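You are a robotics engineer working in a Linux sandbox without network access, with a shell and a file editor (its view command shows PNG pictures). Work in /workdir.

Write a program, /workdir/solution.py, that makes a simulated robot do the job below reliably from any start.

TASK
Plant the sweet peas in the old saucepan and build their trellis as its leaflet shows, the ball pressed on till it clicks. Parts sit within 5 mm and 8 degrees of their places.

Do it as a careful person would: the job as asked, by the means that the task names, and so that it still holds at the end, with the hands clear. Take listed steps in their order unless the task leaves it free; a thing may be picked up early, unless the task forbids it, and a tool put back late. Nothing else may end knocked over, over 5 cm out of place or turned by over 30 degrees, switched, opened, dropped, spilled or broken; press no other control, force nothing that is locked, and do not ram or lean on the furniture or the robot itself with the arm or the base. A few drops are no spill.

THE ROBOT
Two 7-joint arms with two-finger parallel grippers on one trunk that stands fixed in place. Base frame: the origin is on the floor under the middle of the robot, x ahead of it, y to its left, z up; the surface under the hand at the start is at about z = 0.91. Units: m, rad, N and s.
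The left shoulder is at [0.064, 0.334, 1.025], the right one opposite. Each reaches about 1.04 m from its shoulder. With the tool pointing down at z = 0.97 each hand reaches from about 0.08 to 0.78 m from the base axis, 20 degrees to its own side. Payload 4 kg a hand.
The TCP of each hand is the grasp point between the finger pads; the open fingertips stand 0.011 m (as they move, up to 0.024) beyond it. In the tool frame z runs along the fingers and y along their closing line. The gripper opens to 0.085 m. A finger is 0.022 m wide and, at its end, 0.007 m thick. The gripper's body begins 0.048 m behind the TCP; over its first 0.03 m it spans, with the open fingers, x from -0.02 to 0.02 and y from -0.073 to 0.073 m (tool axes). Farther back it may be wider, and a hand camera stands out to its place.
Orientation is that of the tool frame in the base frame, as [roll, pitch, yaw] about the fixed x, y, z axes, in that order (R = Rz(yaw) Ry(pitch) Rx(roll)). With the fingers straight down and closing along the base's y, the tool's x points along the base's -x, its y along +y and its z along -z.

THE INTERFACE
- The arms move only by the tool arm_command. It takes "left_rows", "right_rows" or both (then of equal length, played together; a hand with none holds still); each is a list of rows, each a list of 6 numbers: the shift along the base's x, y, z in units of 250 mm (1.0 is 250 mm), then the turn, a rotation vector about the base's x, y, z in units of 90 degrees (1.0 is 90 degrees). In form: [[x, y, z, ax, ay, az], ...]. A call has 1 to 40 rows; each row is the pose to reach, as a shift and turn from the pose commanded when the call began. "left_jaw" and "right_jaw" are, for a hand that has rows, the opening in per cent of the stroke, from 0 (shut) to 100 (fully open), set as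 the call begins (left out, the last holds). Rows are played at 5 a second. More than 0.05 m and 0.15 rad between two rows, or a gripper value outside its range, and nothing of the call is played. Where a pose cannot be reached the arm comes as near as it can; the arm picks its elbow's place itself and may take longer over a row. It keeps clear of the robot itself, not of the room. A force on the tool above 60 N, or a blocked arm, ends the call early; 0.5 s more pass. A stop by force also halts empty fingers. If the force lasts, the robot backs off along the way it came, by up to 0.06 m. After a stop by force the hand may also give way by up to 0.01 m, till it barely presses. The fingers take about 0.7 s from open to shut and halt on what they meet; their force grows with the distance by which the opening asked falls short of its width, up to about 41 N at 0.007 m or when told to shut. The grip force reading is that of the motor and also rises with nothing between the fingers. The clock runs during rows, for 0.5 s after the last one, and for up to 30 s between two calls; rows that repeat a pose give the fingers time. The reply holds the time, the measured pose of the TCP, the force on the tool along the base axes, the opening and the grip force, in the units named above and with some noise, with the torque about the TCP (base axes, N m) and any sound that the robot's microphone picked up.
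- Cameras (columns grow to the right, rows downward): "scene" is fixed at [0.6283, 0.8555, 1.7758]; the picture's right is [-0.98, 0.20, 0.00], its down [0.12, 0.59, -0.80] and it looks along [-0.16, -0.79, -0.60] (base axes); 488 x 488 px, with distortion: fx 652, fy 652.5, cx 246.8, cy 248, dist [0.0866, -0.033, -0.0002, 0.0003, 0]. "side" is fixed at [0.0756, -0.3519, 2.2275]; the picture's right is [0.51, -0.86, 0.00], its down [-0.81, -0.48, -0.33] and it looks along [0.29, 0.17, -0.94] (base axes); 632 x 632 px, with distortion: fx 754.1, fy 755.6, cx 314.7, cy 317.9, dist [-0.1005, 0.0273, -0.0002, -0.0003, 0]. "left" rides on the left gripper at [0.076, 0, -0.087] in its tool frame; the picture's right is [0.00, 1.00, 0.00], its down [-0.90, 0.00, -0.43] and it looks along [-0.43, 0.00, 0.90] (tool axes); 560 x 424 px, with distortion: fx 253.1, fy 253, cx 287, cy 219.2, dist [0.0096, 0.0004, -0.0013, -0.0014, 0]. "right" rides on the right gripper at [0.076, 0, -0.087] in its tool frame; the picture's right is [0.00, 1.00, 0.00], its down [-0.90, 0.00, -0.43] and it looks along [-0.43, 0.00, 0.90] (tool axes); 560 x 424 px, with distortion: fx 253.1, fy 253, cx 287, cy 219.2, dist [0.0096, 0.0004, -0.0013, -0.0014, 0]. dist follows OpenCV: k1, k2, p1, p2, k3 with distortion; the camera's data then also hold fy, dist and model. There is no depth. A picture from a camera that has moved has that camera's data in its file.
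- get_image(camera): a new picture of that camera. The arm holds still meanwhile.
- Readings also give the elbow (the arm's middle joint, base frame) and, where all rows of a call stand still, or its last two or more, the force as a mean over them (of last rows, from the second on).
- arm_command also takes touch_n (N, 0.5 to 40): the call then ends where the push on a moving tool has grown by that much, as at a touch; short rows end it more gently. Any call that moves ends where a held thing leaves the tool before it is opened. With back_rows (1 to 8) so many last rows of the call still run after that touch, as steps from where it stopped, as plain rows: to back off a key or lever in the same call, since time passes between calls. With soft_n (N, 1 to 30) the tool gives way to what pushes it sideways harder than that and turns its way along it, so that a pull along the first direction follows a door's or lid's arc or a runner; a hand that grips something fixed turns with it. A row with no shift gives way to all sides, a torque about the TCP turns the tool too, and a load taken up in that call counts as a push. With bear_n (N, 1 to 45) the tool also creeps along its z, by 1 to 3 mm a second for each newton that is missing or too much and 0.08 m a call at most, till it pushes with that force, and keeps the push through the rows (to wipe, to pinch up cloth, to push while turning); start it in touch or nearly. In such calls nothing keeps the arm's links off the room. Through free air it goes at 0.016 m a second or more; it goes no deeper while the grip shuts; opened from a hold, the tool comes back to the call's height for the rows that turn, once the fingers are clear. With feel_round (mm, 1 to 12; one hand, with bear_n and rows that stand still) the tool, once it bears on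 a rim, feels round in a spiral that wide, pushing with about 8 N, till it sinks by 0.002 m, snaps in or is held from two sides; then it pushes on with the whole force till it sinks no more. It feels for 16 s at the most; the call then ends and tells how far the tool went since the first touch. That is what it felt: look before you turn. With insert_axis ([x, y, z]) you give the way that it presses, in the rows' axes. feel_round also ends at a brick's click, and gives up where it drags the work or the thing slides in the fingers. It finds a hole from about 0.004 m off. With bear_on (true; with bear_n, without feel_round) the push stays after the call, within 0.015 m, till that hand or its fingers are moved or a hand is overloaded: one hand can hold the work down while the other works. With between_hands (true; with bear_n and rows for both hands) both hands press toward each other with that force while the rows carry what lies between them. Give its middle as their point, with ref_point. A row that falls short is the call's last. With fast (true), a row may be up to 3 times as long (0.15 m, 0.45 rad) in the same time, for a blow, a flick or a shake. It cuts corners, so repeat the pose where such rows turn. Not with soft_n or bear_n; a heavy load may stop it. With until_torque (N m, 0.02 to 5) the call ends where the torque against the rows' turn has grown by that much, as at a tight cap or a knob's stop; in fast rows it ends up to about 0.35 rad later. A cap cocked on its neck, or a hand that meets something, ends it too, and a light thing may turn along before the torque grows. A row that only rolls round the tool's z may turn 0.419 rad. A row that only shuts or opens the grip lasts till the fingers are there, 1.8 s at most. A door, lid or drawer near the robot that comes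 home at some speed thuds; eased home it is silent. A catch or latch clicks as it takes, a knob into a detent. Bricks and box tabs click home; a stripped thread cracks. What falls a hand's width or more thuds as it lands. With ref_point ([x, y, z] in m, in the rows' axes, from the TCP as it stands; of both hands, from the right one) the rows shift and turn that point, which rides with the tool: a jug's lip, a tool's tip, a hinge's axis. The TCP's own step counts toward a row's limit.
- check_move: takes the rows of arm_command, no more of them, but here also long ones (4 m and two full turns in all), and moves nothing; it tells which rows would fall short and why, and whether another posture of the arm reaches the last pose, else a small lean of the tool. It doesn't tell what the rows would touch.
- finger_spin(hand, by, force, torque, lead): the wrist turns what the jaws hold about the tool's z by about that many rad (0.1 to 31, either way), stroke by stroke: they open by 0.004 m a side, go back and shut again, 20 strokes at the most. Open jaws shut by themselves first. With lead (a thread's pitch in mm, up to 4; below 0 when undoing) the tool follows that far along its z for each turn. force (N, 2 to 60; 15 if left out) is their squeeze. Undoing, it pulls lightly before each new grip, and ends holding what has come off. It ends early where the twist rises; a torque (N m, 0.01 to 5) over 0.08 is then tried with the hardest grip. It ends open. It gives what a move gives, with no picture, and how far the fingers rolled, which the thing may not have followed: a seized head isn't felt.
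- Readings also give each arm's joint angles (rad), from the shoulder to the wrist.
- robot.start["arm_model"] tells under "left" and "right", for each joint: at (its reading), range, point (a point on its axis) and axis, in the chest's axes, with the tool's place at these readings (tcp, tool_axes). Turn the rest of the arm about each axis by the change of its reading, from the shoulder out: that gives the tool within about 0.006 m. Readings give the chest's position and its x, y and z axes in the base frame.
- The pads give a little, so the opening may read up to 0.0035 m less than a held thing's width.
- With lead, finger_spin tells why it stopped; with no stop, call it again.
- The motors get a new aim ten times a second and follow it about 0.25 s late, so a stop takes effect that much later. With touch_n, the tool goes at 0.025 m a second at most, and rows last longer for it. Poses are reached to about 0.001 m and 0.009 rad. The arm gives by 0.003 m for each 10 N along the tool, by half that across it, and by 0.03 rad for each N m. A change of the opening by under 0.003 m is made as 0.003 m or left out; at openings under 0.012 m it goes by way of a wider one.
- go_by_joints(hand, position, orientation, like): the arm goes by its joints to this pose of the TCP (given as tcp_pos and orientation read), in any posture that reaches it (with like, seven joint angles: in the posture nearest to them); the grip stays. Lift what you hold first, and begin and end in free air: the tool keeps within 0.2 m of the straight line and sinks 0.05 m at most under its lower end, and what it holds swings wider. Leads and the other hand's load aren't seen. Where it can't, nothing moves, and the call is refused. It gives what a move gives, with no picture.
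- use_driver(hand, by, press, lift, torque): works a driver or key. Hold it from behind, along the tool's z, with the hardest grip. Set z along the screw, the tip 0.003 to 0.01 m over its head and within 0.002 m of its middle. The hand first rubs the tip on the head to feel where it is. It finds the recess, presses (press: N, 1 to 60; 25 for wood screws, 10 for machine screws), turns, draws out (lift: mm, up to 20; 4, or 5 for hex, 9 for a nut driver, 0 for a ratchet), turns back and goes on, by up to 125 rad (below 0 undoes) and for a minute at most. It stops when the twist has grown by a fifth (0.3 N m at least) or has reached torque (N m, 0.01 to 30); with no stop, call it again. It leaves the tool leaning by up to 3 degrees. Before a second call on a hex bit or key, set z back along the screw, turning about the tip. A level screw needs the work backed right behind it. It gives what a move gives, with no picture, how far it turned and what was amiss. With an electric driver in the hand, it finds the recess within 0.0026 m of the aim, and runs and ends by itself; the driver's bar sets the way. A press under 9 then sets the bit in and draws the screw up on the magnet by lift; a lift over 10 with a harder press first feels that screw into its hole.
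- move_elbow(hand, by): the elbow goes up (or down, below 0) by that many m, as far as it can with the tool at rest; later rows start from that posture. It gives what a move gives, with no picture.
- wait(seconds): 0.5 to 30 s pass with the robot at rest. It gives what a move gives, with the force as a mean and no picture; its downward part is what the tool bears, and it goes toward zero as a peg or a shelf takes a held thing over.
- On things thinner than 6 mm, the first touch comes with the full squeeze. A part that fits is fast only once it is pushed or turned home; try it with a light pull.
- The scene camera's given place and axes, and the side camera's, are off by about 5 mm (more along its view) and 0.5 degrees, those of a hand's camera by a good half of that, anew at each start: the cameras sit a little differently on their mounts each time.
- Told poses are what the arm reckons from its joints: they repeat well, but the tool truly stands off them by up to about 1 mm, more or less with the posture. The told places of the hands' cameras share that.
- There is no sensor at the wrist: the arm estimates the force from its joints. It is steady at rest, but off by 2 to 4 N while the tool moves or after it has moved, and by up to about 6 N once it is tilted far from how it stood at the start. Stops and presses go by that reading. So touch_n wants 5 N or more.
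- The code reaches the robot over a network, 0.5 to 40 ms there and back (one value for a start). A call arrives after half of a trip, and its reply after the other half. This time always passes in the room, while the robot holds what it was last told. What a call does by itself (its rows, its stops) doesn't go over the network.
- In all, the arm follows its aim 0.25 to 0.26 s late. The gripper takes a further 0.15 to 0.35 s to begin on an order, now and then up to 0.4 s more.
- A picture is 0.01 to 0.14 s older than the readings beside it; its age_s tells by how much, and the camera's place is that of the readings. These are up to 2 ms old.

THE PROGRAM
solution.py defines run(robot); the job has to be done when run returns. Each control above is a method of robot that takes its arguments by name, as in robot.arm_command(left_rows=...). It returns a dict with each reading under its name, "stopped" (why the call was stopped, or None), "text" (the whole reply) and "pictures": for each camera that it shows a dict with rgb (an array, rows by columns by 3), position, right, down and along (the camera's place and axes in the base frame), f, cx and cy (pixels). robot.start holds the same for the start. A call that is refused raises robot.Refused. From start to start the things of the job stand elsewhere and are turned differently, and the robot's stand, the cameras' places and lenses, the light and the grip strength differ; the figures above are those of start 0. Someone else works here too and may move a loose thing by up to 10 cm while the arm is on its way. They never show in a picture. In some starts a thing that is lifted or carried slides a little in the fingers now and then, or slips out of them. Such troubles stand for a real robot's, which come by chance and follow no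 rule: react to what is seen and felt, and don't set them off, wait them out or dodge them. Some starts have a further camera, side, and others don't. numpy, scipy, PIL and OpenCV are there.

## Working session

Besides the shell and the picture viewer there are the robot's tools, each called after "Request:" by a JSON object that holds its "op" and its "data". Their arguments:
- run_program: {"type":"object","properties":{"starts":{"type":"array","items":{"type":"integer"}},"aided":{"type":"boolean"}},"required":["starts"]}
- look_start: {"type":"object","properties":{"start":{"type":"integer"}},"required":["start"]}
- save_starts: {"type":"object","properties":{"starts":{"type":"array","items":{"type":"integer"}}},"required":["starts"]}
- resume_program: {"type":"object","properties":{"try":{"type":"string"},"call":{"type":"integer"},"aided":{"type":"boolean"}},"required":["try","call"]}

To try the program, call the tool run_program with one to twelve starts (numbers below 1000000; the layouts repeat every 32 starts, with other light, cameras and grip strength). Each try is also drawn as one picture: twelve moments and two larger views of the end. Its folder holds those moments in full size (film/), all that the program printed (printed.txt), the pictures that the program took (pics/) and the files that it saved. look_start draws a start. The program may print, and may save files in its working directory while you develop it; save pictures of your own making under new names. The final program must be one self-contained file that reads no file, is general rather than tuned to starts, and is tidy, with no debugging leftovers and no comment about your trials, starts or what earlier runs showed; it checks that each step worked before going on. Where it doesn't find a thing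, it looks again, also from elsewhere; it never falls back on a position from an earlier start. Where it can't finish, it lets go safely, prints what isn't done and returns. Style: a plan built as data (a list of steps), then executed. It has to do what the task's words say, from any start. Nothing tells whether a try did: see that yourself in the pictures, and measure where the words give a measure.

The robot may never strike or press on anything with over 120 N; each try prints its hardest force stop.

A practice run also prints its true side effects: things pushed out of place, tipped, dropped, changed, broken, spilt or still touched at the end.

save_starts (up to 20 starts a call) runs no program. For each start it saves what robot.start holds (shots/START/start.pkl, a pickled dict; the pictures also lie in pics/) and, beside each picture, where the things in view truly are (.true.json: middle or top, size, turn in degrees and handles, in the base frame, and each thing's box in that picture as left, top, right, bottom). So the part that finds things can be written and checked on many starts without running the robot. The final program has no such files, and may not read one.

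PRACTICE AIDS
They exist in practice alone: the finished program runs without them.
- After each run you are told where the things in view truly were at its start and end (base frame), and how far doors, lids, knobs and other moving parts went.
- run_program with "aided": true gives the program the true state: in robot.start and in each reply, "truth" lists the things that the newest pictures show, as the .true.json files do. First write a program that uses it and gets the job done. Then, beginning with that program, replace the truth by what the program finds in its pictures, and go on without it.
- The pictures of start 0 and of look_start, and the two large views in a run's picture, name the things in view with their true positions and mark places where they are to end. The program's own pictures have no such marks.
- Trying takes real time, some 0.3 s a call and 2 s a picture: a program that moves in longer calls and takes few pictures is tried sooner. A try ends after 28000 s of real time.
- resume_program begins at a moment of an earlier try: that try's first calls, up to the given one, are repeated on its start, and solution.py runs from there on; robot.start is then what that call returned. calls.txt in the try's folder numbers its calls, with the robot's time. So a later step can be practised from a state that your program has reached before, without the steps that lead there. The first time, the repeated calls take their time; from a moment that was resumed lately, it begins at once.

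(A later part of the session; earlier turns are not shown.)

```bash
cd /workdir; wc -l src/*; cat tmp/build.sh; cat src/a_geometry.py src/b_shapes.py
```

```text
   109 src/a_geometry.py
   114 src/b_shapes.py
   307 src/c_vision.py
   126 src/d_arm.py
    85 src/e_room.py
   352 src/f_mover.py
   123 src/g_plan.py
   212 src/h_eyes.py
   375 src/i_job.py
   122 src/z_dev.py
  1925 total
#!/bin/bash
# build.sh            -> tmp/sol.py only
# build.sh dev [state.pkl] -> solution.py with the dev logger ; build.sh final -> clean solution.py
cd /workdir; cat src/[a-y]_*.py > tmp/sol.py
if [ "$1" = dev ]; then cat tmp/sol.py src/z_dev.py > solution.py
  if [ -n "$2" ]; then echo "RESUME = '$(base64 -w0 $2)'" >> solution.py; fi
  if [ -f tmp/extra.py ]; then cat tmp/extra.py >> solution.py; fi
fi
if [ "$1" = final ]; then cp tmp/sol.py solution.py; fi
"""Plant the sweet peas in the saucepan and build their trellis, as the leaflet shows.

The hand cameras find each part by fitting its outline. A small planner picks the
hand, the grip and the arm's posture. One hand carries the part while both cameras
line it up with its place. Lengths are in m, poses are 4 x 4 matrices.
"""
import re
import warnings
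from dataclasses import dataclass, field
from functools import partial
from itertools import product

import cv2
import numpy as np
from scipy.spatial import ConvexHull, cKDTree
from scipy.spatial.distance import cdist
from scipy.spatial.transform import Rotation

HANDS = ("left", "right")
SIDES = {"left": 1, "right": -1}
X, Y, Z = np.eye(3)
TABLE = 0.91


class Trouble(Exception):
    """Something did not go as planned; the step may be tried again."""


class NoRoom(Trouble):
    """There is no place or no way for an arm."""


class Moved(Trouble):
    """Something is not where it was, so the way has to be planned anew."""


class Slipped(Trouble):
    """The held part has left the fingers."""


# ---------------------------------------------------------------- geometry

def unit(v):
    return v / np.linalg.norm(v, axis=-1, keepdims=True)


def turns(axis, angles):
    """Rotation matrices about one axis, for one angle or many (rad)."""
    x, y, z = axis
    k = np.array([[0, -z, y], [z, 0, -x], [-y, x, 0.0]])
    a = np.asarray(angles)[..., None, None]
    return np.eye(3) + np.sin(a) * k + (1 - np.cos(a)) * (k @ k)


def pose(position=(0, 0, 0), rotation=np.eye(3)):
    result = np.eye(4)
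    result[:3, :3], result[:3, 3] = rotation, position
    return result


def turn(axis, degrees):
    return pose(rotation=turns(axis, np.radians(degrees)))


def twist(six):
    """The pose of a shift and a rotation vector."""
    return pose(six[:3], Rotation.from_rotvec(six[3:]).as_matrix())


def inverse(frame):
    return np.linalg.inv(frame)


def place(frame, points):
    return np.asarray(points) @ frame[:3, :3].T + frame[:3, 3]


def difference(start, end):
    """The shift and the rotation vector from one pose to another, in base axes."""
    turned = Rotation.from_matrix(end[:3, :3] @ start[:3, :3].T)
    return np.r_[end[:3, 3] - start[:3, 3], turned.as_rotvec()]


def between(start, end, share):
    step = difference(start, end) * share
    return pose(start[:3, 3] + step[:3], twist(step)[:3, :3] @ start[:3, :3])


def shifted(frame, offset):
    return pose(offset) @ frame


def polar(radius, degrees, height=0.0):
    a = np.radians(degrees)
    return np.array([radius * np.cos(a), radius * np.sin(a), height])


def heading(v):
    return np.degrees(np.arctan2(v[1], v[0]))


def angle(a, b):
    return np.degrees(np.arccos(np.clip(unit(a) @ unit(b), -1, 1)))


def pointing(azimuth, tilt, camera_above):
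    """The tool turned to an azimuth and tilted that far from straight down."""
    return turn(Z, azimuth) @ turn(Y, 180 - tilt) @ turn(Z, 180 * camera_above)


# ---------------------------------------------------------------- shapes

def lathe(profile, foot=(0, 0, 0)):
    """Corners of an upright round body with this profile of (radius, height)."""
    return np.array([polar(r, a, z) for r, z in profile for a in range(0, 360, 12)]) + foot


def block(low, high):
    return np.array(list(product(*zip(low, high))), float)


def tube(path, radius):
    """Convex pieces of a round bar along a path."""
    path = np.array(path)
    tangents = unit(np.gradient(path, axis=0))
    side = unit(np.cross(tangents[0], tangents[len(path) // 2]))
    rings = [p + radius * turns(t, np.arange(16) * np.pi / 8) @ side for p, t in zip(path, tangents)]
    return [np.vstack(pair) for pair in zip(rings, rings[1:])]


def thin_out(points, cell):
    return points[np.unique(np.floor(points / cell).astype(int), axis=0, return_index=True)[1]]


class Shape:
    """A rigid body as convex pieces, each (colour, corners); a colour of None is not looked for."""

    def __init__(self, pieces, rough=1.0):
        self.pieces = [piece for piece in pieces if piece[0]]
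        self.rough = rough
        self.solids = [corners for _, corners in pieces]
        skins = [(colour, self.skin(corners), corners.mean(0)) for colour, corners in pieces]
        self.cloud = thin_out(np.vstack([skin for _, skin, _ in skins]), 0.0025)
        self.sparse = thin_out(self.cloud, 0.009)
        self.tree = cKDTree(self.cloud)
        self.low, self.high = self.cloud.min(0), self.cloud.max(0)
        self.middle = (self.low + self.high) / 2
        self.inner = {}
        for colour, skin, middle in skins:
            if colour:
                self.inner.setdefault(colour, []).append(middle + 0.7 * (skin - middle))

    @staticmethod
    def skin(corners):
        triangles = corners[ConvexHull(corners, qhull_options="QJ").simplices]
        areas = np.linalg.norm(np.cross(*(triangles[:, 1:] - triangles[:, :1]).transpose(1, 0, 2)), axis=1)
        random = np.random.default_rng(0)
        chosen = random.choice(len(triangles), int(areas.sum() / 6e-6) + 8, p=areas / areas.sum())
        return np.einsum("nk,nkd->nd", random.dirichlet([1, 1, 1], len(chosen)), triangles[chosen])


CIRCLE = 0.0645            # radius on which the canes stand
CANE_ANGLES = (0, 120, 240)
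SOIL = 0.075               # heights in the pan, above the table
RIM = 0.105
HOLE_DEPTH, SLOT_DEPTH, FERRULE_DEPTH, SOCKET_DEPTH = 0.035, 0.035, 0.06, 0.016
CANE_LENGTH = 0.29
LOW_BEAD, HIGH_BEAD = 0.148, 0.224
PEG_FOOT, PEG_TOP = 0.063, 0.076
BALL_RADIUS, BALL_NECK = 0.015, 0.0245
HOLES = [polar(0.040, a, SOIL) for a in (60, 300, 180)]
FERRULES = [polar(CIRCLE, a, SOIL) for a in CANE_ANGLES]
SLOT = np.array([-0.0638, -0.036, SOIL])
RACK_SLOTS = [pose((0, y, 0.005)) for y in (0.075, 0.025, -0.025, -0.075)]


def pan_wall():
    def stave(a):
        return np.array([polar(r, b, z) for r in (0.086, 0.0915) for b in (a, a + 15) for z in (SOIL, RIM)])
    return [(None, stave(a)) for a in range(0, 360, 15)]


def hoop(colour, sleeve):
    ring = tube([polar(CIRCLE, a, 0.008) for a in range(0, 361, 10)], 0.0035)
    sleeves = [lathe([(sleeve, 0), (sleeve, 0.016)], polar(CIRCLE, a)) for a in CANE_ANGLES]
    return Shape([(colour, piece) for piece in ring + sleeves])


def dome_leg(a, along):
    """A point on a leg of the dome, from the socket (0) to the hub (90)."""
    return polar(CIRCLE * np.cos(np.radians(along)), a, 0.023 + 0.034 * np.sin(np.radians(along)))


def dome():
    pieces = [lathe([(0.012, 0.050), (0.012, PEG_FOOT)]),
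              lathe([(0.004, PEG_FOOT), (0.004, PEG_TOP - 0.002), (0.0025, PEG_TOP)])]
    for a in CANE_ANGLES:
        pieces.append(lathe([(0.009, 0), (0.009, 0.021), (0.004, 0.025)], polar(CIRCLE, a)))
        pieces += tube([dome_leg(a, along) for along in range(0, 91, 10)], 0.0035)
    return Shape([("green", piece) for piece in pieces])


HANDLE = np.vstack([block((-0.011, 0.088, 0.068), (0.011, 0.089, 0.082)),
                    block((-0.011, 0.221, 0.090), (0.011, 0.223, 0.104))])
PAN = Shape([(None, lathe([(0.080, 0), (0.0915, 0.015), (0.0915, SOIL)])), (None, HANDLE)] + pan_wall())
SMALL_MARKS = Shape([("brass", lathe([(0.0086, -0.0002), (0.0086, 0)], p)) for p in FERRULES]
                    + [("black", block((-0.0028, -0.0084, -0.0002), (0.0028, 0.0084, 0)) + SLOT)])
ALL_MARKS = Shape(SMALL_MARKS.pieces + [("black", lathe([(0.0183, -0.0002), (0.0183, 0)], p)) for p in HOLES])
RACK = Shape([("wood", block((-0.04, -0.1, 0), (0.04, 0.1, 0.04)))], rough=3.0)
SEEDLING = Shape([(None, lathe([(0.014, 0), (0.0165, 0.036)])),
                  ("green", lathe([(0.014, 0.040), (0.019, 0.048), (0.018, 0.067), (0.010, 0.080)]))], rough=5.0)
LABEL = Shape([("white", block((-0.0022, -0.008, 0), (0.0022, 0.008, 0.095)))])
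CANE = Shape([("straw", lathe([(0.002, 0), (0.005, 0.008), (0.005, LOW_BEAD - 0.005)])),
              ("straw", lathe([(0.00375, LOW_BEAD), (0.00375, CANE_LENGTH - 0.008), (0.0012, CANE_LENGTH)])),
              ("green", lathe([(0.005, LOW_BEAD - 0.006), (0.011, LOW_BEAD - 0.002), (0.011, LOW_BEAD)])),
              ("green", lathe([(0.004, HIGH_BEAD - 0.007), (0.0066, HIGH_BEAD - 0.003), (0.004, HIGH_BEAD)]))])
BLUE_HOOP = hoop("blue", 0.0122)
WHITE_HOOP = hoop("white", 0.0095)
DOME = dome()
BALL = Shape([("yellow", lathe([(BALL_RADIUS * np.cos(a), BALL_NECK + BALL_RADIUS * np.sin(a))
                                for a in np.radians(np.arange(-84, 85, 12))])),
              ("yellow", lathe([(0.009, 0), (0.009, 0.015)]))])
```

```bash
cd /workdir; cat src/c_vision.py
```

```text
# ---------------------------------------------------------------- seeing

# colour: (hue, half width of the hues, least saturation)
HUES = {"red": (4, 10, 0.35), "wood": (28, 7, 0.33), "straw": (44, 10, 0.27), "brass": (46, 14, 0.36),
        "yellow": (48, 12, 0.42), "green": (108, 30, 0.24), "blue": (217, 20, 0.26)}


def ramp(value, middle, width):
    return np.clip((value - middle) / width + 0.5, 0, 1)


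def sample(image, uv, outside=0):
    uv = np.asarray(uv, np.float32)
    return cv2.remap(image, uv[..., 0], uv[..., 1], cv2.INTER_LINEAR, borderValue=outside)


def camera_pose(picture):
    axes = np.array([picture["right"], picture["down"], picture["along"]], float).T
    return pose(picture["position"], Rotation.from_matrix(axes).as_matrix())


class View:
    """One picture, with its camera's pose and the part of it that the robot does not cover."""

    def __init__(self, picture, hand, correction, spheres):
        self.hand = hand
        self.told = camera_pose(picture)
        self.frame = self.told @ correction
        self.focal = np.array([picture["f"], picture.get("fy", picture["f"])])
        self.centre = np.array([picture["cx"], picture["cy"]])
        self.dist = np.asarray(picture.get("dist", np.zeros(5)), float)
        image = cv2.GaussianBlur(np.asarray(picture["rgb"], np.float32), (0, 0), 0.7)
        usable = image[(image.min(2) > 25) & (image.max(2) < 245)]
        self.image = image / np.median(usable / usable.mean(1, keepdims=True), 0)
        self.hsv = cv2.cvtColor(self.image / 255, cv2.COLOR_RGB2HSV)
        self.maps = {}
        self.free = self.uncovered(spheres)
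        self.depth = np.full(self.free.shape, 9.0, np.float32)

    def rays(self, uv):
        """Directions of these pixels in the base frame."""
        lens = np.array([[self.focal[0], 0, self.centre[0]], [0, self.focal[1], self.centre[1]], [0, 0, 1]])
        flat = cv2.undistortPoints(np.reshape(uv, (-1, 1, 2)).astype(float), lens, self.dist)[:, 0]
        return unit(np.c_[flat, np.ones(len(flat))]) @ self.frame[:3, :3].T

    def uncovered(self, spheres):
        height, width = self.image.shape[:2]
        grid = np.stack(np.meshgrid(np.arange(1.5, width, 4), np.arange(1.5, height, 4)), -1)
        towards = spheres[:, :3] - self.frame[:3, 3]
        distance, radius = np.linalg.norm(towards, axis=1), spheres[:, 3] + 0.001
        apart = distance > radius + 0.005
        limit = np.sqrt(distance[apart] ** 2 - radius[apart] ** 2)
        hidden = (self.rays(grid).astype(np.float32) @ towards[apart].T.astype(np.float32) > limit).any(1)
        free = cv2.resize(np.float32(~hidden).reshape(grid.shape[:2]), (width, height))
        return cv2.erode(np.float32(free > 0.5), np.ones((7, 7)), borderValue=0)

    def project(self, points, frame=None):
        local = place(inverse(self.frame if frame is None else frame), points)
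        depth = local[..., 2]
        x, y = np.clip(local[..., :2] / np.maximum(depth, 0.01)[..., None], -2, 2).T
        k1, k2, p1, p2, k3 = self.dist
        r2 = x * x + y * y
        scale = 1 + r2 * (k1 + r2 * (k2 + r2 * k3))
        bent = np.array([x * scale + 2 * p1 * x * y + p2 * (r2 + 2 * x * x),
                         y * scale + p1 * (r2 + 2 * y * y) + 2 * p2 * x * y]).T
        return np.where(depth[..., None] > 0.01, bent * self.focal + self.centre, -999.0), depth

    def colour(self, name):
        """How much each pixel looks like this colour; white and black count relative to their neighbours."""
        if name not in self.maps:
            hue, saturation, value = self.hsv.transpose(2, 0, 1)
            if name == "white":
                result = np.log(self.image.min(2) + 12) / 1.1
            elif name == "black":
                result = -np.log(self.image.mean(2) + 6) / 0.9
            else:
                middle, width, least = HUES[name]
                off = np.abs((hue - middle + 180) % 360 - 180)
                result = ramp(width, off, 0.7 * width) * ramp(saturation, least, 0.2) * ramp(value, 0.06, 0.05)
            self.maps[name] = result.astype(np.float32)
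        return self.maps[name]

    def heed(self, things):
        """Note how far off these things are at each pixel, for they hide what lies behind them."""
        height, width = np.array(self.free.shape) // 3 + 1
        nearest = np.full((height, width), 9.0, np.float32)
        for thing in things:
            uv, depth = self.project(place(thing.frame, thing.shape.cloud))
            u, v = np.floor(uv / 3).astype(int).T
            inside = (u >= 0) & (u < width) & (v >= 0) & (v < height)
            np.minimum.at(nearest, (v[inside], u[inside]), depth[inside])
        self.depth = cv2.resize(cv2.erode(nearest, np.ones((3, 3))), None, fx=3, fy=3, interpolation=cv2.INTER_NEAREST)

    def shows(self, uv, depth):
        return sample(self.free, uv) * (sample(self.depth, uv) > np.asarray(depth) - 0.012)


def outline(shape, frame, view, camera):
    """Points on a shape's outline in a view (in the shape's frame), their outward normals and colours."""
    covered = np.zeros(view.free.shape, np.uint8)
    points, normals, colours = [np.zeros((0, 3))], [np.zeros((0, 2))], []
    for colour, corners in shape.pieces:
        uv, depth = view.project(place(frame, corners), camera)
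        if depth.min() < 0.02:
            continue
        hull = cv2.convexHull(uv.astype(np.float32), returnPoints=False)[:, 0]
        after = np.roll(hull, -1)
        sides = uv[after] - uv[hull]
        lengths = np.linalg.norm(sides, axis=1) + 1e-9
        marks = np.arange(1.0, lengths.sum(), 2.0)
        side = np.searchsorted(np.cumsum(lengths), marks)
        share = ((np.cumsum(lengths)[side] - marks) / lengths[side])[:, None]
        points.append(corners[hull[side]] * share + corners[after[side]] * (1 - share))
        normals.append(sides[side, ::-1] * (1, -1) / lengths[side, None])
        colours += [colour] * len(side)
        cv2.fillConvexPoly(covered, np.round(uv[hull] * 16).astype(np.int32), 255, shift=4)
    points, normals, colours = np.vstack(points), np.vstack(normals), np.array(colours)
    if len(points):
        uv, depth = view.project(place(frame, points), camera)
        keep = (sample(covered, [uv + 2.2 * normals])[0] < 40) & (view.shows([uv], [depth])[0] > 0.9)
        points, normals, colours = points[keep], normals[keep], colours[keep]
    return points, normals, colours


def edges(view, uv, normals, colours, reach):
    """How far along each normal (pixels) the colour really ends, and how clearly."""
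    offsets = np.arange(-reach - 2.5, reach + 2.6, 0.5)
    lines = uv[:, None] + offsets[:, None] * normals[:, None]
    likeness = np.zeros(lines.shape[:2], np.float32)
    for name in set(colours):
        likeness[colours == name] = sample(view.colour(name), lines[colours == name])
    inside = (likeness[:, :-10] + likeness[:, 2:-8]) / 2
    beyond = (likeness[:, 10:] + likeness[:, 8:-2]) / 2
    free = sample(view.free, lines)
    step = np.clip(inside - beyond, 0, 1) * np.minimum(free[:, :-10], free[:, 10:])
    pixels = sample(view.image, lines)
    slope = np.linalg.norm(pixels[:, 4:] - pixels[:, :-4], axis=2)
    before, at, behind = slope[:, 2:-4], slope[:, 3:-3], slope[:, 4:-2]
    peak = (at >= before) & (at > behind)
    score = step * peak * np.sqrt(at) * np.exp(-0.5 * (offsets[5:-5] / reach) ** 2)
    best = np.arange(len(uv)), score.argmax(1)
    bend = np.minimum(before[best] + behind[best] - 2 * at[best], -1e-6)
    found = offsets[5:-5][best[1]] + 0.25 * (before[best] - behind[best]) / bend
    return found, np.where(score[best] > 0, ramp(step[best], 0.25, 0.3), 0)


@dataclass
class Guess:
    """Where a shape is thought to be, how sure that is (shift and turn in a pivot's axes), and how well it fits."""
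    shape: Shape
    frame: np.ndarray
    doubt: tuple
    pivot: np.ndarray = None
    match: list = field(default_factory=list)
    count: list = field(default_factory=list)

    @property
    def quality(self):
        """The best share of the outline that one view confirms."""
        return max([m / max(c, 30) for m, c in zip(self.match, self.count)], default=0.0)

    @property
    def share(self):
        """The share of the outline that all views together confirm."""
        return sum(self.match) / (sum(self.count) + 20)


POSTURE_DOUBT = (0.0006, 0.0006, 0.0006, 0.002, 0.002, 0.002)
MOUNT_DOUBT = (0.004, 0.004, 0.004, 0.008, 0.008, 0.008)


def fit(guesses, views, reaches=(10, 6, 4, 2.5, 2.5), calibrate=False):
    """Move the guesses till their outlines lie on the pictures' edges. Returns the cameras' mount corrections."""
    first_view, first_mount = 6 * len(guesses), 6 * (len(guesses) + len(views))
    first_blur = first_mount + 6 * len(HANDS)
    doubt = np.concatenate([g.doubt for g in guesses] + [POSTURE_DOUBT] * len(views)
                           + [np.multiply(MOUNT_DOUBT, 1 if calibrate else 1e-3)] * len(HANDS)
                           + [[0.3] * (len(guesses) * len(views))])
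    state = np.zeros(len(doubt))
    starts = [g.frame for g in guesses]
    pivots = [pose(g.frame[:3, 3]) if g.pivot is None else g.pivot for g in guesses]

    def camera(j):
        mount = first_mount + 6 * HANDS.index(views[j].hand)
        own = first_view + 6 * j
        return views[j].frame @ twist(state[mount:mount + 6] + state[own:own + 6]), own, mount

    for reach in reaches:
        marks = []
        for (i, guess), (j, view) in product(enumerate(guesses), enumerate(views)):
            points, normals, colours = outline(guess.shape, guess.frame, view, camera(j)[0])
            if len(points):
                uv = view.project(place(guess.frame, points), camera(j)[0])[0]
                found, clear = edges(view, uv, normals, colours, reach * guess.shape.rough ** 0.7 // 0.5 * 0.5)
                marks.append((i, j, points, normals, (uv * normals).sum(1) + found, clear))
        for _ in range(4):
            normal, gradient = np.diag(doubt ** -2.0), -state / doubt ** 2
            for guess in guesses:
                guess.match, guess.count = [0.0] * len(views), [0] * len(views)
            for i, j, points, normals, wanted, clear in marks:
                guess, (frame, own, mount) = guesses[i], camera(j)
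                blur = first_blur + i * len(views) + j
                world = place(guess.frame, points)
                local = place(inverse(frame), world)
                miss = wanted - (views[j].project(world, frame)[0] * normals).sum(1) - state[blur]
                pull = normals * views[j].focal / local[:, 2:]
                pull = np.c_[pull, -(pull * local[:, :2]).sum(1) / local[:, 2]]
                pivot = pivots[i] @ pose(state[6 * i:6 * i + 3])
                at_pivot = pull @ frame[:3, :3].T @ pivot[:3, :3]
                rows = np.zeros((len(points), len(state)))
                rows[:, 6 * i:6 * i + 6] = np.c_[at_pivot, np.cross(place(inverse(pivot), world), at_pivot)]
                rows[:, own:own + 6] = rows[:, mount:mount + 6] = -np.c_[pull, np.cross(local, pull)]
                rows[:, blur] = 1
                spread = 0.22 * reach * guess.shape.rough
                weight = clear / (1 + (miss / spread) ** 2) ** 2 / (spread + 0.3) ** 2 / guess.shape.rough
                normal += rows.T @ (rows * weight[:, None])
                gradient += rows.T @ (weight * miss)
                guess.match[j] = float((clear * (np.abs(miss) < 1.2 * guess.shape.rough)).sum())
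                guess.count[j] = len(points)
            state += np.linalg.solve(normal, gradient)
            for i, guess in enumerate(guesses):
                guess.frame = pivots[i] @ twist(state[6 * i:6 * i + 6]) @ inverse(pivots[i]) @ starts[i]
    return {hand: twist(state[first_mount + 6 * k:first_mount + 6 * k + 6]) for k, hand in enumerate(HANDS)}


def probes(shape, frame):
    """Points in a resting shape and just beside it, as (colour, point, weight)."""
    random = np.random.default_rng(1)
    cloud = place(frame, shape.cloud)
    around = cloud[random.integers(len(cloud), size=1500)] + [polar(0.009, a) for a in random.uniform(0, 360, 1500)]
    around = around[cKDTree(cloud[:, :2]).query(around[:, :2])[0] > 0.006]
    result = []
    for colour, pieces in shape.inner.items():
        inner = thin_out(place(frame, np.vstack(pieces)), 0.002)
        outer = around[cKDTree(inner).query(around)[0] < 0.017]
        for points, sign in ((inner, 1), (outer, -1)):
            points = points[random.permutation(len(points))[:70]]
            result += [(colour, point, sign / len(points) / len(shape.inner)) for point in points]
    return result


def search(shape, rests, yaws, views, area, number=4):
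    """The likeliest poses of a shape that rests in one of these ways, as (score, pose), the best first."""
    cell, layer = 0.003, 0.008
    (x0, x1), (y0, y1) = area
    xs, ys = np.arange(x0, x1, cell), np.arange(y0, y1, cell)
    reach = int(max(np.linalg.norm(place(rest, shape.sparse)[:, :2], axis=1).max() for rest in rests) / cell) + 8
    grid = np.stack(np.meshgrid(x0 + cell * np.arange(-reach, len(xs) + reach),
                                y0 + cell * np.arange(-reach, len(ys) + reach), indexing="ij"), -1)
    layers = {}

    def seen_at(colour, level):
        if (colour, level) not in layers:
            total, weight = 0, 0
            for view in views:
                uv, depth = view.project(np.dstack([grid, np.full(grid.shape[:2], level * layer)]))
                likeness = view.colour(colour)
                if colour not in HUES:
                    likeness = np.clip(1.5 * (likeness - cv2.GaussianBlur(likeness, (0, 0), 12)), 0, 0.8)
                free = view.shows(uv, depth)
                total, weight = total + free * sample(likeness, uv), weight + free
            layers[colour, level] = total / np.maximum(weight + 0.3, 1)
        return layers[colour, level]

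    best, choice = np.full((len(xs), len(ys)), -1.0), np.zeros((len(xs), len(ys)), int)
    frames = []
    for rest in rests:
        marks = probes(shape, rest)
        for yaw in yaws:
            score = np.zeros(best.shape, np.float32)
            points = place(turn(Z, yaw), [point for _, point, _ in marks])
            for (colour, _, weight), (x, y, z) in zip(marks, points):
                i, j = reach + round(x / cell), reach + round(y / cell)
                score += weight * seen_at(colour, round(z / layer))[i:i + len(xs), j:j + len(ys)]
            choice[score > best] = len(frames)
            best = np.maximum(best, score)
            frames.append(turn(Z, yaw) @ rest)
    found = []
    for _ in range(number):
        i, j = np.unravel_index(best.argmax(), best.shape)
        found.append((float(best[i, j]), shifted(frames[choice[i, j]], (xs[i], ys[j], 0))))
        best[max(i - 11, 0):i + 12, max(j - 11, 0):j + 12] = -1
    return found



def search_fingers(shape, pads, frame, views, number=3):
    """The likeliest poses of a shape that may have slid or turned between two pads (y is their closing line)."""
    steps = np.arange(-0.024, 0.025, 0.003)
    slides = np.array(list(product(steps, [0], steps))) @ pads[:3, :3].T
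    turned = [pads @ turn(Y, degrees) @ inverse(pads) @ frame for degrees in range(-90, 91, 3)]
    scores, seen = np.zeros((2, len(turned), len(slides)))
    for (k, candidate), view in product(enumerate(turned), views):
        points, normals, colours = (values[::4] for values in outline(shape, candidate, view, view.frame))
        for name in set(colours):
            uv = view.project(place(candidate, points[colours == name]) + slides[:, None])[0]
            inner, outer = uv - 3 * normals[colours == name], uv + 3 * normals[colours == name]
            free = sample(view.free, inner) * sample(view.free, outer)
            scores[k] += (free * np.clip(sample(view.colour(name), inner) - sample(view.colour(name), outer), 0, 0.7)).sum(1)
            seen[k] += free.sum(1)
    scores, found = scores / (seen + 15), []
    for _ in range(number):
        k, best = np.unravel_index(scores.argmax(), scores.shape)
        found.append(shifted(turned[k], slides[best]))
        scores[max(k - 2, 0):k + 3, np.linalg.norm(slides - slides[best], axis=1) < 0.005] = -1
    return found
```

```bash
cd /workdir; cat src/d_arm.py src/e_room.py
```

```text
# ---------------------------------------------------------------- the robot's body

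def fingertip(width):
    """How far the fingertips stand beyond the TCP at this opening."""
    return np.sqrt(0.0571 ** 2 - (width / 2 - 0.0049) ** 2) - 0.0325


def hand_spheres(width):
    """The gripper as spheres in the tool frame: x, y, z, radius, and the room that each should keep."""
    tip, half = fingertip(width), width / 2
    knuckle = (0.057 + 0.005 * min(width / 0.03, 1), -0.062 - 0.3 * width)
    bars = [((0, 0, -0.137), (0, 0, -0.26), 0.041), ((0, 0, -0.103), (0, 0, -0.117), 0.024),
            ((0, -0.024, -0.084), (0, 0.024, -0.084), 0.021), ((0, -0.008, -0.066), (0, 0.008, -0.066), 0.02),
            ((0.04, 0, -0.12), (0.081, 0, -0.099), 0.008)]
    bars += [(polar(0.026, a, -0.112), polar(0.026, a + 45, -0.112), 0.014) for a in range(0, 360, 45)]
    for side in (-1, 1):
        bars += [((x, side * (half + 0.0035), tip - 0.0035), (x, side * (half + 0.0035), tip - 0.034), 0.0036)
                 for x in (-0.0075, 0, 0.0075)]
        for x in (-0.006, 0.006):
            elbow = (x, side * (half + 0.024), tip - 0.051)
            bars += [((x, side * (half + 0.008), tip - 0.012), (x, side * (half + 0.008), tip - 0.045), 0.0062),
                     ((x, side * (half + 0.012), tip - 0.048), elbow, 0.008),
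                     (elbow, (x, side * knuckle[0], knuckle[1]), 0.0085),
                     ((2.1 * x, side * (half + 0.008), tip - 0.046), (2.1 * x, side * 0.013, -0.075), 0.007)]
        bars += [((0.081, side * 0.006, -0.099), (0.081, side * 0.006, -0.099), 0.018),
                 ((-0.045, side * 0.007, -0.094), (-0.045, side * 0.007, -0.11), 0.015),
                 ((0.064, side * 0.032, -0.154), (0.064, 0, -0.154), 0.019)]
    spheres = []
    for a, b, radius in bars:
        count = 1 + int(np.ceil(np.linalg.norm(np.subtract(a, b)) / (1.2 * radius)))
        spheres += [(*p, radius, 0.4 * radius - 0.0014 if radius < 0.015 else 0.005)
                    for p in np.linspace(a, b, count)]
    return np.array(spheres)


class Arm:
    """Kinematics of one arm, for many postures at a time."""
    # spheres between two joints: the joints, the share of the way, the radius and the room to keep
    LINKS = [(1, 3, k / 8, 0.056, 0.003 * k) for k in range(2, 8)] + [(3, 5, 0, 0.072, 0.025)] \
        + [(3, 5, k / 7, 0.052, 0.025 - 0.0025 * k) for k in range(1, 7)] + [(3, 5, 1, 0.062, 0.007)]

    def __init__(self, start, hand):
        model = start["arm_model"][hand]
        chest = pose(start["chest position"], np.array(start["chest axes"]).T)
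        self.zero = np.array(model["at"])
        self.low, self.high = np.array(model["range"]).T
        self.points = place(chest, model["point"])
        self.axes = unit(np.array(model["axis"]) @ chest[:3, :3].T)
        self.tool = chest @ pose(model["tcp"], Rotation.from_matrix(np.array(model["tool_axes"]).T).as_matrix())
        (tool,), (joints,), (axes,) = self.forward(np.zeros((1, 7)))
        self.signs = np.sign(axes.sum(1))
        self.upright = tool[:3, :3]
        self.shoulder = np.r_[joints[0, :2], joints[1, 2]]
        self.lengths = np.diff([joints[1, 2], joints[3, 2], joints[5, 2], tool[2, 3]])

    def forward(self, q):
        """Tool poses, joint places and joint axes."""
        frames = np.tile(np.eye(4), (len(q), 1, 1))
        joints, axes = np.empty((len(q), 7, 3)), np.empty((len(q), 7, 3))
        for i in range(7):
            rotation = frames[:, :3, :3]
            joints[:, i] = rotation @ self.points[i] + frames[:, :3, 3]
            axes[:, i] = rotation @ self.axes[i]
            frames[:, :3, :3] = rotation @ turns(self.axes[i], q[:, i] - self.zero[i])
            frames[:, :3, 3] = joints[:, i] - frames[:, :3, :3] @ self.points[i]
        return frames @ self.tool, joints, axes

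    def follow(self, q, goal, rounds=3):
        """The nearest postures that put the tool at a pose close by, and which of them get there."""
        for k in range(rounds + 1):
            tools, joints, axes = self.forward(q)
            d = goal[:3, :3] @ tools[:, :3, :3].transpose(0, 2, 1)
            miss = np.c_[goal[:3, 3] - tools[:, :3, 3], (d - d.transpose(0, 2, 1))[:, [2, 0, 1], [1, 2, 0]] / 2]
            if k == rounds:
                return q, np.abs(miss).max(1) < 0.002
            jacobian = np.concatenate([np.cross(axes, tools[:, None, :3, 3] - joints), axes], 2)
            square = jacobian.transpose(0, 2, 1) @ jacobian + 1e-5 * np.eye(6)
            q = q + (jacobian @ np.linalg.solve(square, miss[..., None]))[..., 0]

    def postures(self, goal):
        """Postures with the elbow up that reach a pose."""
        upper, fore, hand = self.lengths
        reach = goal[:3, 3] - hand * goal[:3, 2] - self.shoulder
        distance = np.linalg.norm(reach)
        if not 0.24 < distance < upper + fore - 0.004:
            return np.zeros((0, 7))
        along = reach / distance
        up = unit(Z - along * along[2])
        part = (distance ** 2 + upper ** 2 - fore ** 2) / (2 * distance)
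        swivel = turns(along, np.radians(np.arange(-72, 73, 9))) @ up
        elbow = part * along + np.sqrt(upper ** 2 - part ** 2) * swivel
        found = []
        for s2, s6 in product((1, -1), repeat=2):
            q1, q2 = np.arctan2(s2 * elbow[:, 1], s2 * elbow[:, 0]), s2 * np.arccos(elbow[:, 2] / upper)
            frames = turns(Z, q1) @ turns(Y, q2)
            forearm = np.einsum("nji,nj->ni", frames, unit(reach - elbow))
            q3, q4 = np.arctan2(forearm[:, 1], forearm[:, 0]), np.arccos(forearm[:, 2])
            m = (frames @ turns(Z, q3) @ turns(Y, q4)).transpose(0, 2, 1) @ goal[:3, :3] @ self.upright.T
            found.append(np.c_[q1, q2, q3, q4, np.arctan2(s6 * m[:, 1, 2], s6 * m[:, 0, 2]),
                               s6 * np.arccos(np.clip(m[:, 2, 2], -1, 1)),
                               np.arctan2(s6 * m[:, 2, 1], -s6 * m[:, 2, 0])] * self.signs)
        q, reached = self.follow(np.vstack(found), goal, 4)
        return q[reached & (self.slack(q) > 0.05)]

    def slack(self, q):
        """How far (rad) the postures are from a joint's end, or from a stretched elbow."""
        return np.minimum(np.minimum(q - self.low, self.high - q).min(-1), q[..., 3] - 0.3)

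    def link_spheres(self, joints):
        """Upper arm and forearm as spheres, like hand_spheres but in the base frame."""
        a, b, share, radius, room = (np.array(column) for column in zip(*self.LINKS))
        centres = joints[:, a] + share[:, None] * (joints[:, b] - joints[:, a])
        return np.dstack([centres, np.broadcast_to(np.c_[radius, room], (len(joints), len(a), 2))])

    def spheres(self, q, at_tool):
        tools, joints, _ = self.forward(q)
        return np.concatenate([self.link_spheres(joints), carry(tools, at_tool)], 1)


def carry(tools, spheres):
    """Spheres of the tool frame at each of these tool poses."""
    result = np.tile(spheres, (len(tools), 1, 1))
    result[..., :3] = spheres[:, :3] @ tools[:, :3, :3].transpose(0, 2, 1) + tools[:, None, :3, 3]
    return result



# ---------------------------------------------------------------- the room

FAR = 0.04                 # gaps wider than this count as this
TABLE_DEPTH = 0.415        # from the table's front edge to the leaflet
LEEWAYS = (0.0, 0.002, 0.004)
MAST = [(0, 0, z, 0.05, 0.02) for z in np.arange(0.8, 1.9, 0.06)]


class Room:
    """What the arms have to keep off: the table, the wall, the leaflet's stand and the things."""

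    def __init__(self):
        self.things = []
        self.floor = TABLE + CANE_LENGTH + 0.02
        self.wall, self.back = -0.5, 0.62
        self.leeway = 0.0          # how much of the room to keep is given up where a part stands in a tight spot

    def measure(self, views):
        """Find where the dark table ends at the wall on the right and at the leaflet ahead."""
        def border(points):
            bright = seen = 0
            for view in views:
                uv = view.project(points)[0]
                free = sample(view.free, uv)
                bright, seen = bright + free * sample(view.colour("white"), uv), seen + free
            profile = np.array([np.median(b[s > 0.5] / s[s > 0.5]) if s.max() > 0.5 else np.nan
                                for b, s in zip(bright, seen)])
            windows = np.lib.stride_tricks.sliding_window_view(profile, 32)
            rise = np.nan_to_num(np.median(windows[:, 16:], 1) - windows[:, :16].mean(1))
            if rise.max() < 0.3:
                raise Trouble("the table's edges are not in sight")
            first = np.argmax(rise > 0.9 * rise.max())
            window = np.nan_to_num(profile[first:first + 32], nan=np.nanmax(profile))
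            steps = [window[k:k + 3].mean() - window[k - 3:k].mean() for k in range(12, 26)]
            return points[first + 11 + np.argmax(steps):, 0][:2].mean(0)

        ys, xs = np.meshgrid(np.arange(-0.35, -0.8, -0.002), np.arange(0.32, 0.6, 0.01), indexing="ij")
        self.wall = border(np.dstack([xs, ys, np.full(xs.shape, TABLE)]))[1]
        xs, ys = np.meshgrid(np.arange(0.5, 0.85, 0.002), np.arange(-0.25, 0.03, 0.01), indexing="ij")
        self.back = border(np.dstack([xs, ys, np.full(xs.shape, TABLE)]))[0] - 0.004

    def gaps(self, spheres, ignore=()):
        """The room to spare for each sphere of each set."""
        centres, need = spheres[..., :3], spheres[..., 3] + spheres[..., 4] - self.leeway
        x, y, z = np.moveaxis(centres, -1, 0)
        leaflet = np.maximum((self.back + 0.55 * (z - TABLE) - x) * 0.87, self.wall + 0.22 - y)
        table = np.maximum(z - self.floor, 0.19 - x)
        gaps = np.minimum(np.minimum.reduce([table, leaflet, y - self.wall, self.back + 0.2 - x]) - need, FAR)
        low, high = (centres - need[..., None]).min((0, 1)), (centres + need[..., None]).max((0, 1))
        for thing in self.things:
            if thing in ignore or thing.frame is None:
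                continue
            corners = place(thing.frame, block(thing.shape.low, thing.shape.high))
            first, last = corners.min(0) - FAR, corners.max(0) + FAR
            if (first < high).all() and (last > low).all():
                near = (z < last[2] + need) & (y > first[1] - need) & (y < last[1] + need) \
                    & (x > first[0] - need) & (x < last[0] + need)
                if near.any():
                    distance = thing.shape.tree.query(place(inverse(thing.frame), centres[near]),
                                                      distance_upper_bound=FAR + need[near].max())[0]
                    gaps[near] = np.minimum(gaps[near], distance - need[near])
        return gaps

    def gap(self, spheres, ignore=()):
        return self.gaps(spheres, ignore).min(-1)

    def in_sight(self, eye, points, spheres, ignore=()):
        """Which points nothing hides from an eye: neither a thing nor these spheres."""
        length = np.linalg.norm(eye - points, axis=1)
        along = np.minimum(np.arange(0.016, 0.3, 0.005), length[:, None])
        rays = points[:, None] + along[..., None] * unit(eye - points)[:, None]
        clear = self.gap(np.dstack([rays, np.full((*along.shape, 2), (0.003, 0))]), ignore) > 0
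        offsets = spheres[:, :3] - points[:, None]
        nearest = np.clip(np.einsum("nmk,nk->nm", offsets, unit(eye - points)), 0, length[:, None])
        passing = np.linalg.norm(offsets - nearest[..., None] * unit(eye - points)[:, None], axis=2)
        return clear & (passing > spheres[:, 3] + 0.002).all(1)


def apart(spheres, others):
    """The least room to spare between each set of spheres and some other spheres."""
    others = np.asarray(others)
    distance = cdist(spheres[..., :3].reshape(-1, 3), others[:, :3]) - others[:, 3] - others[:, 4]
    return (distance.min(1).reshape(spheres.shape[:-1]) - spheres[..., 3] - spheres[..., 4]).min(-1)
```

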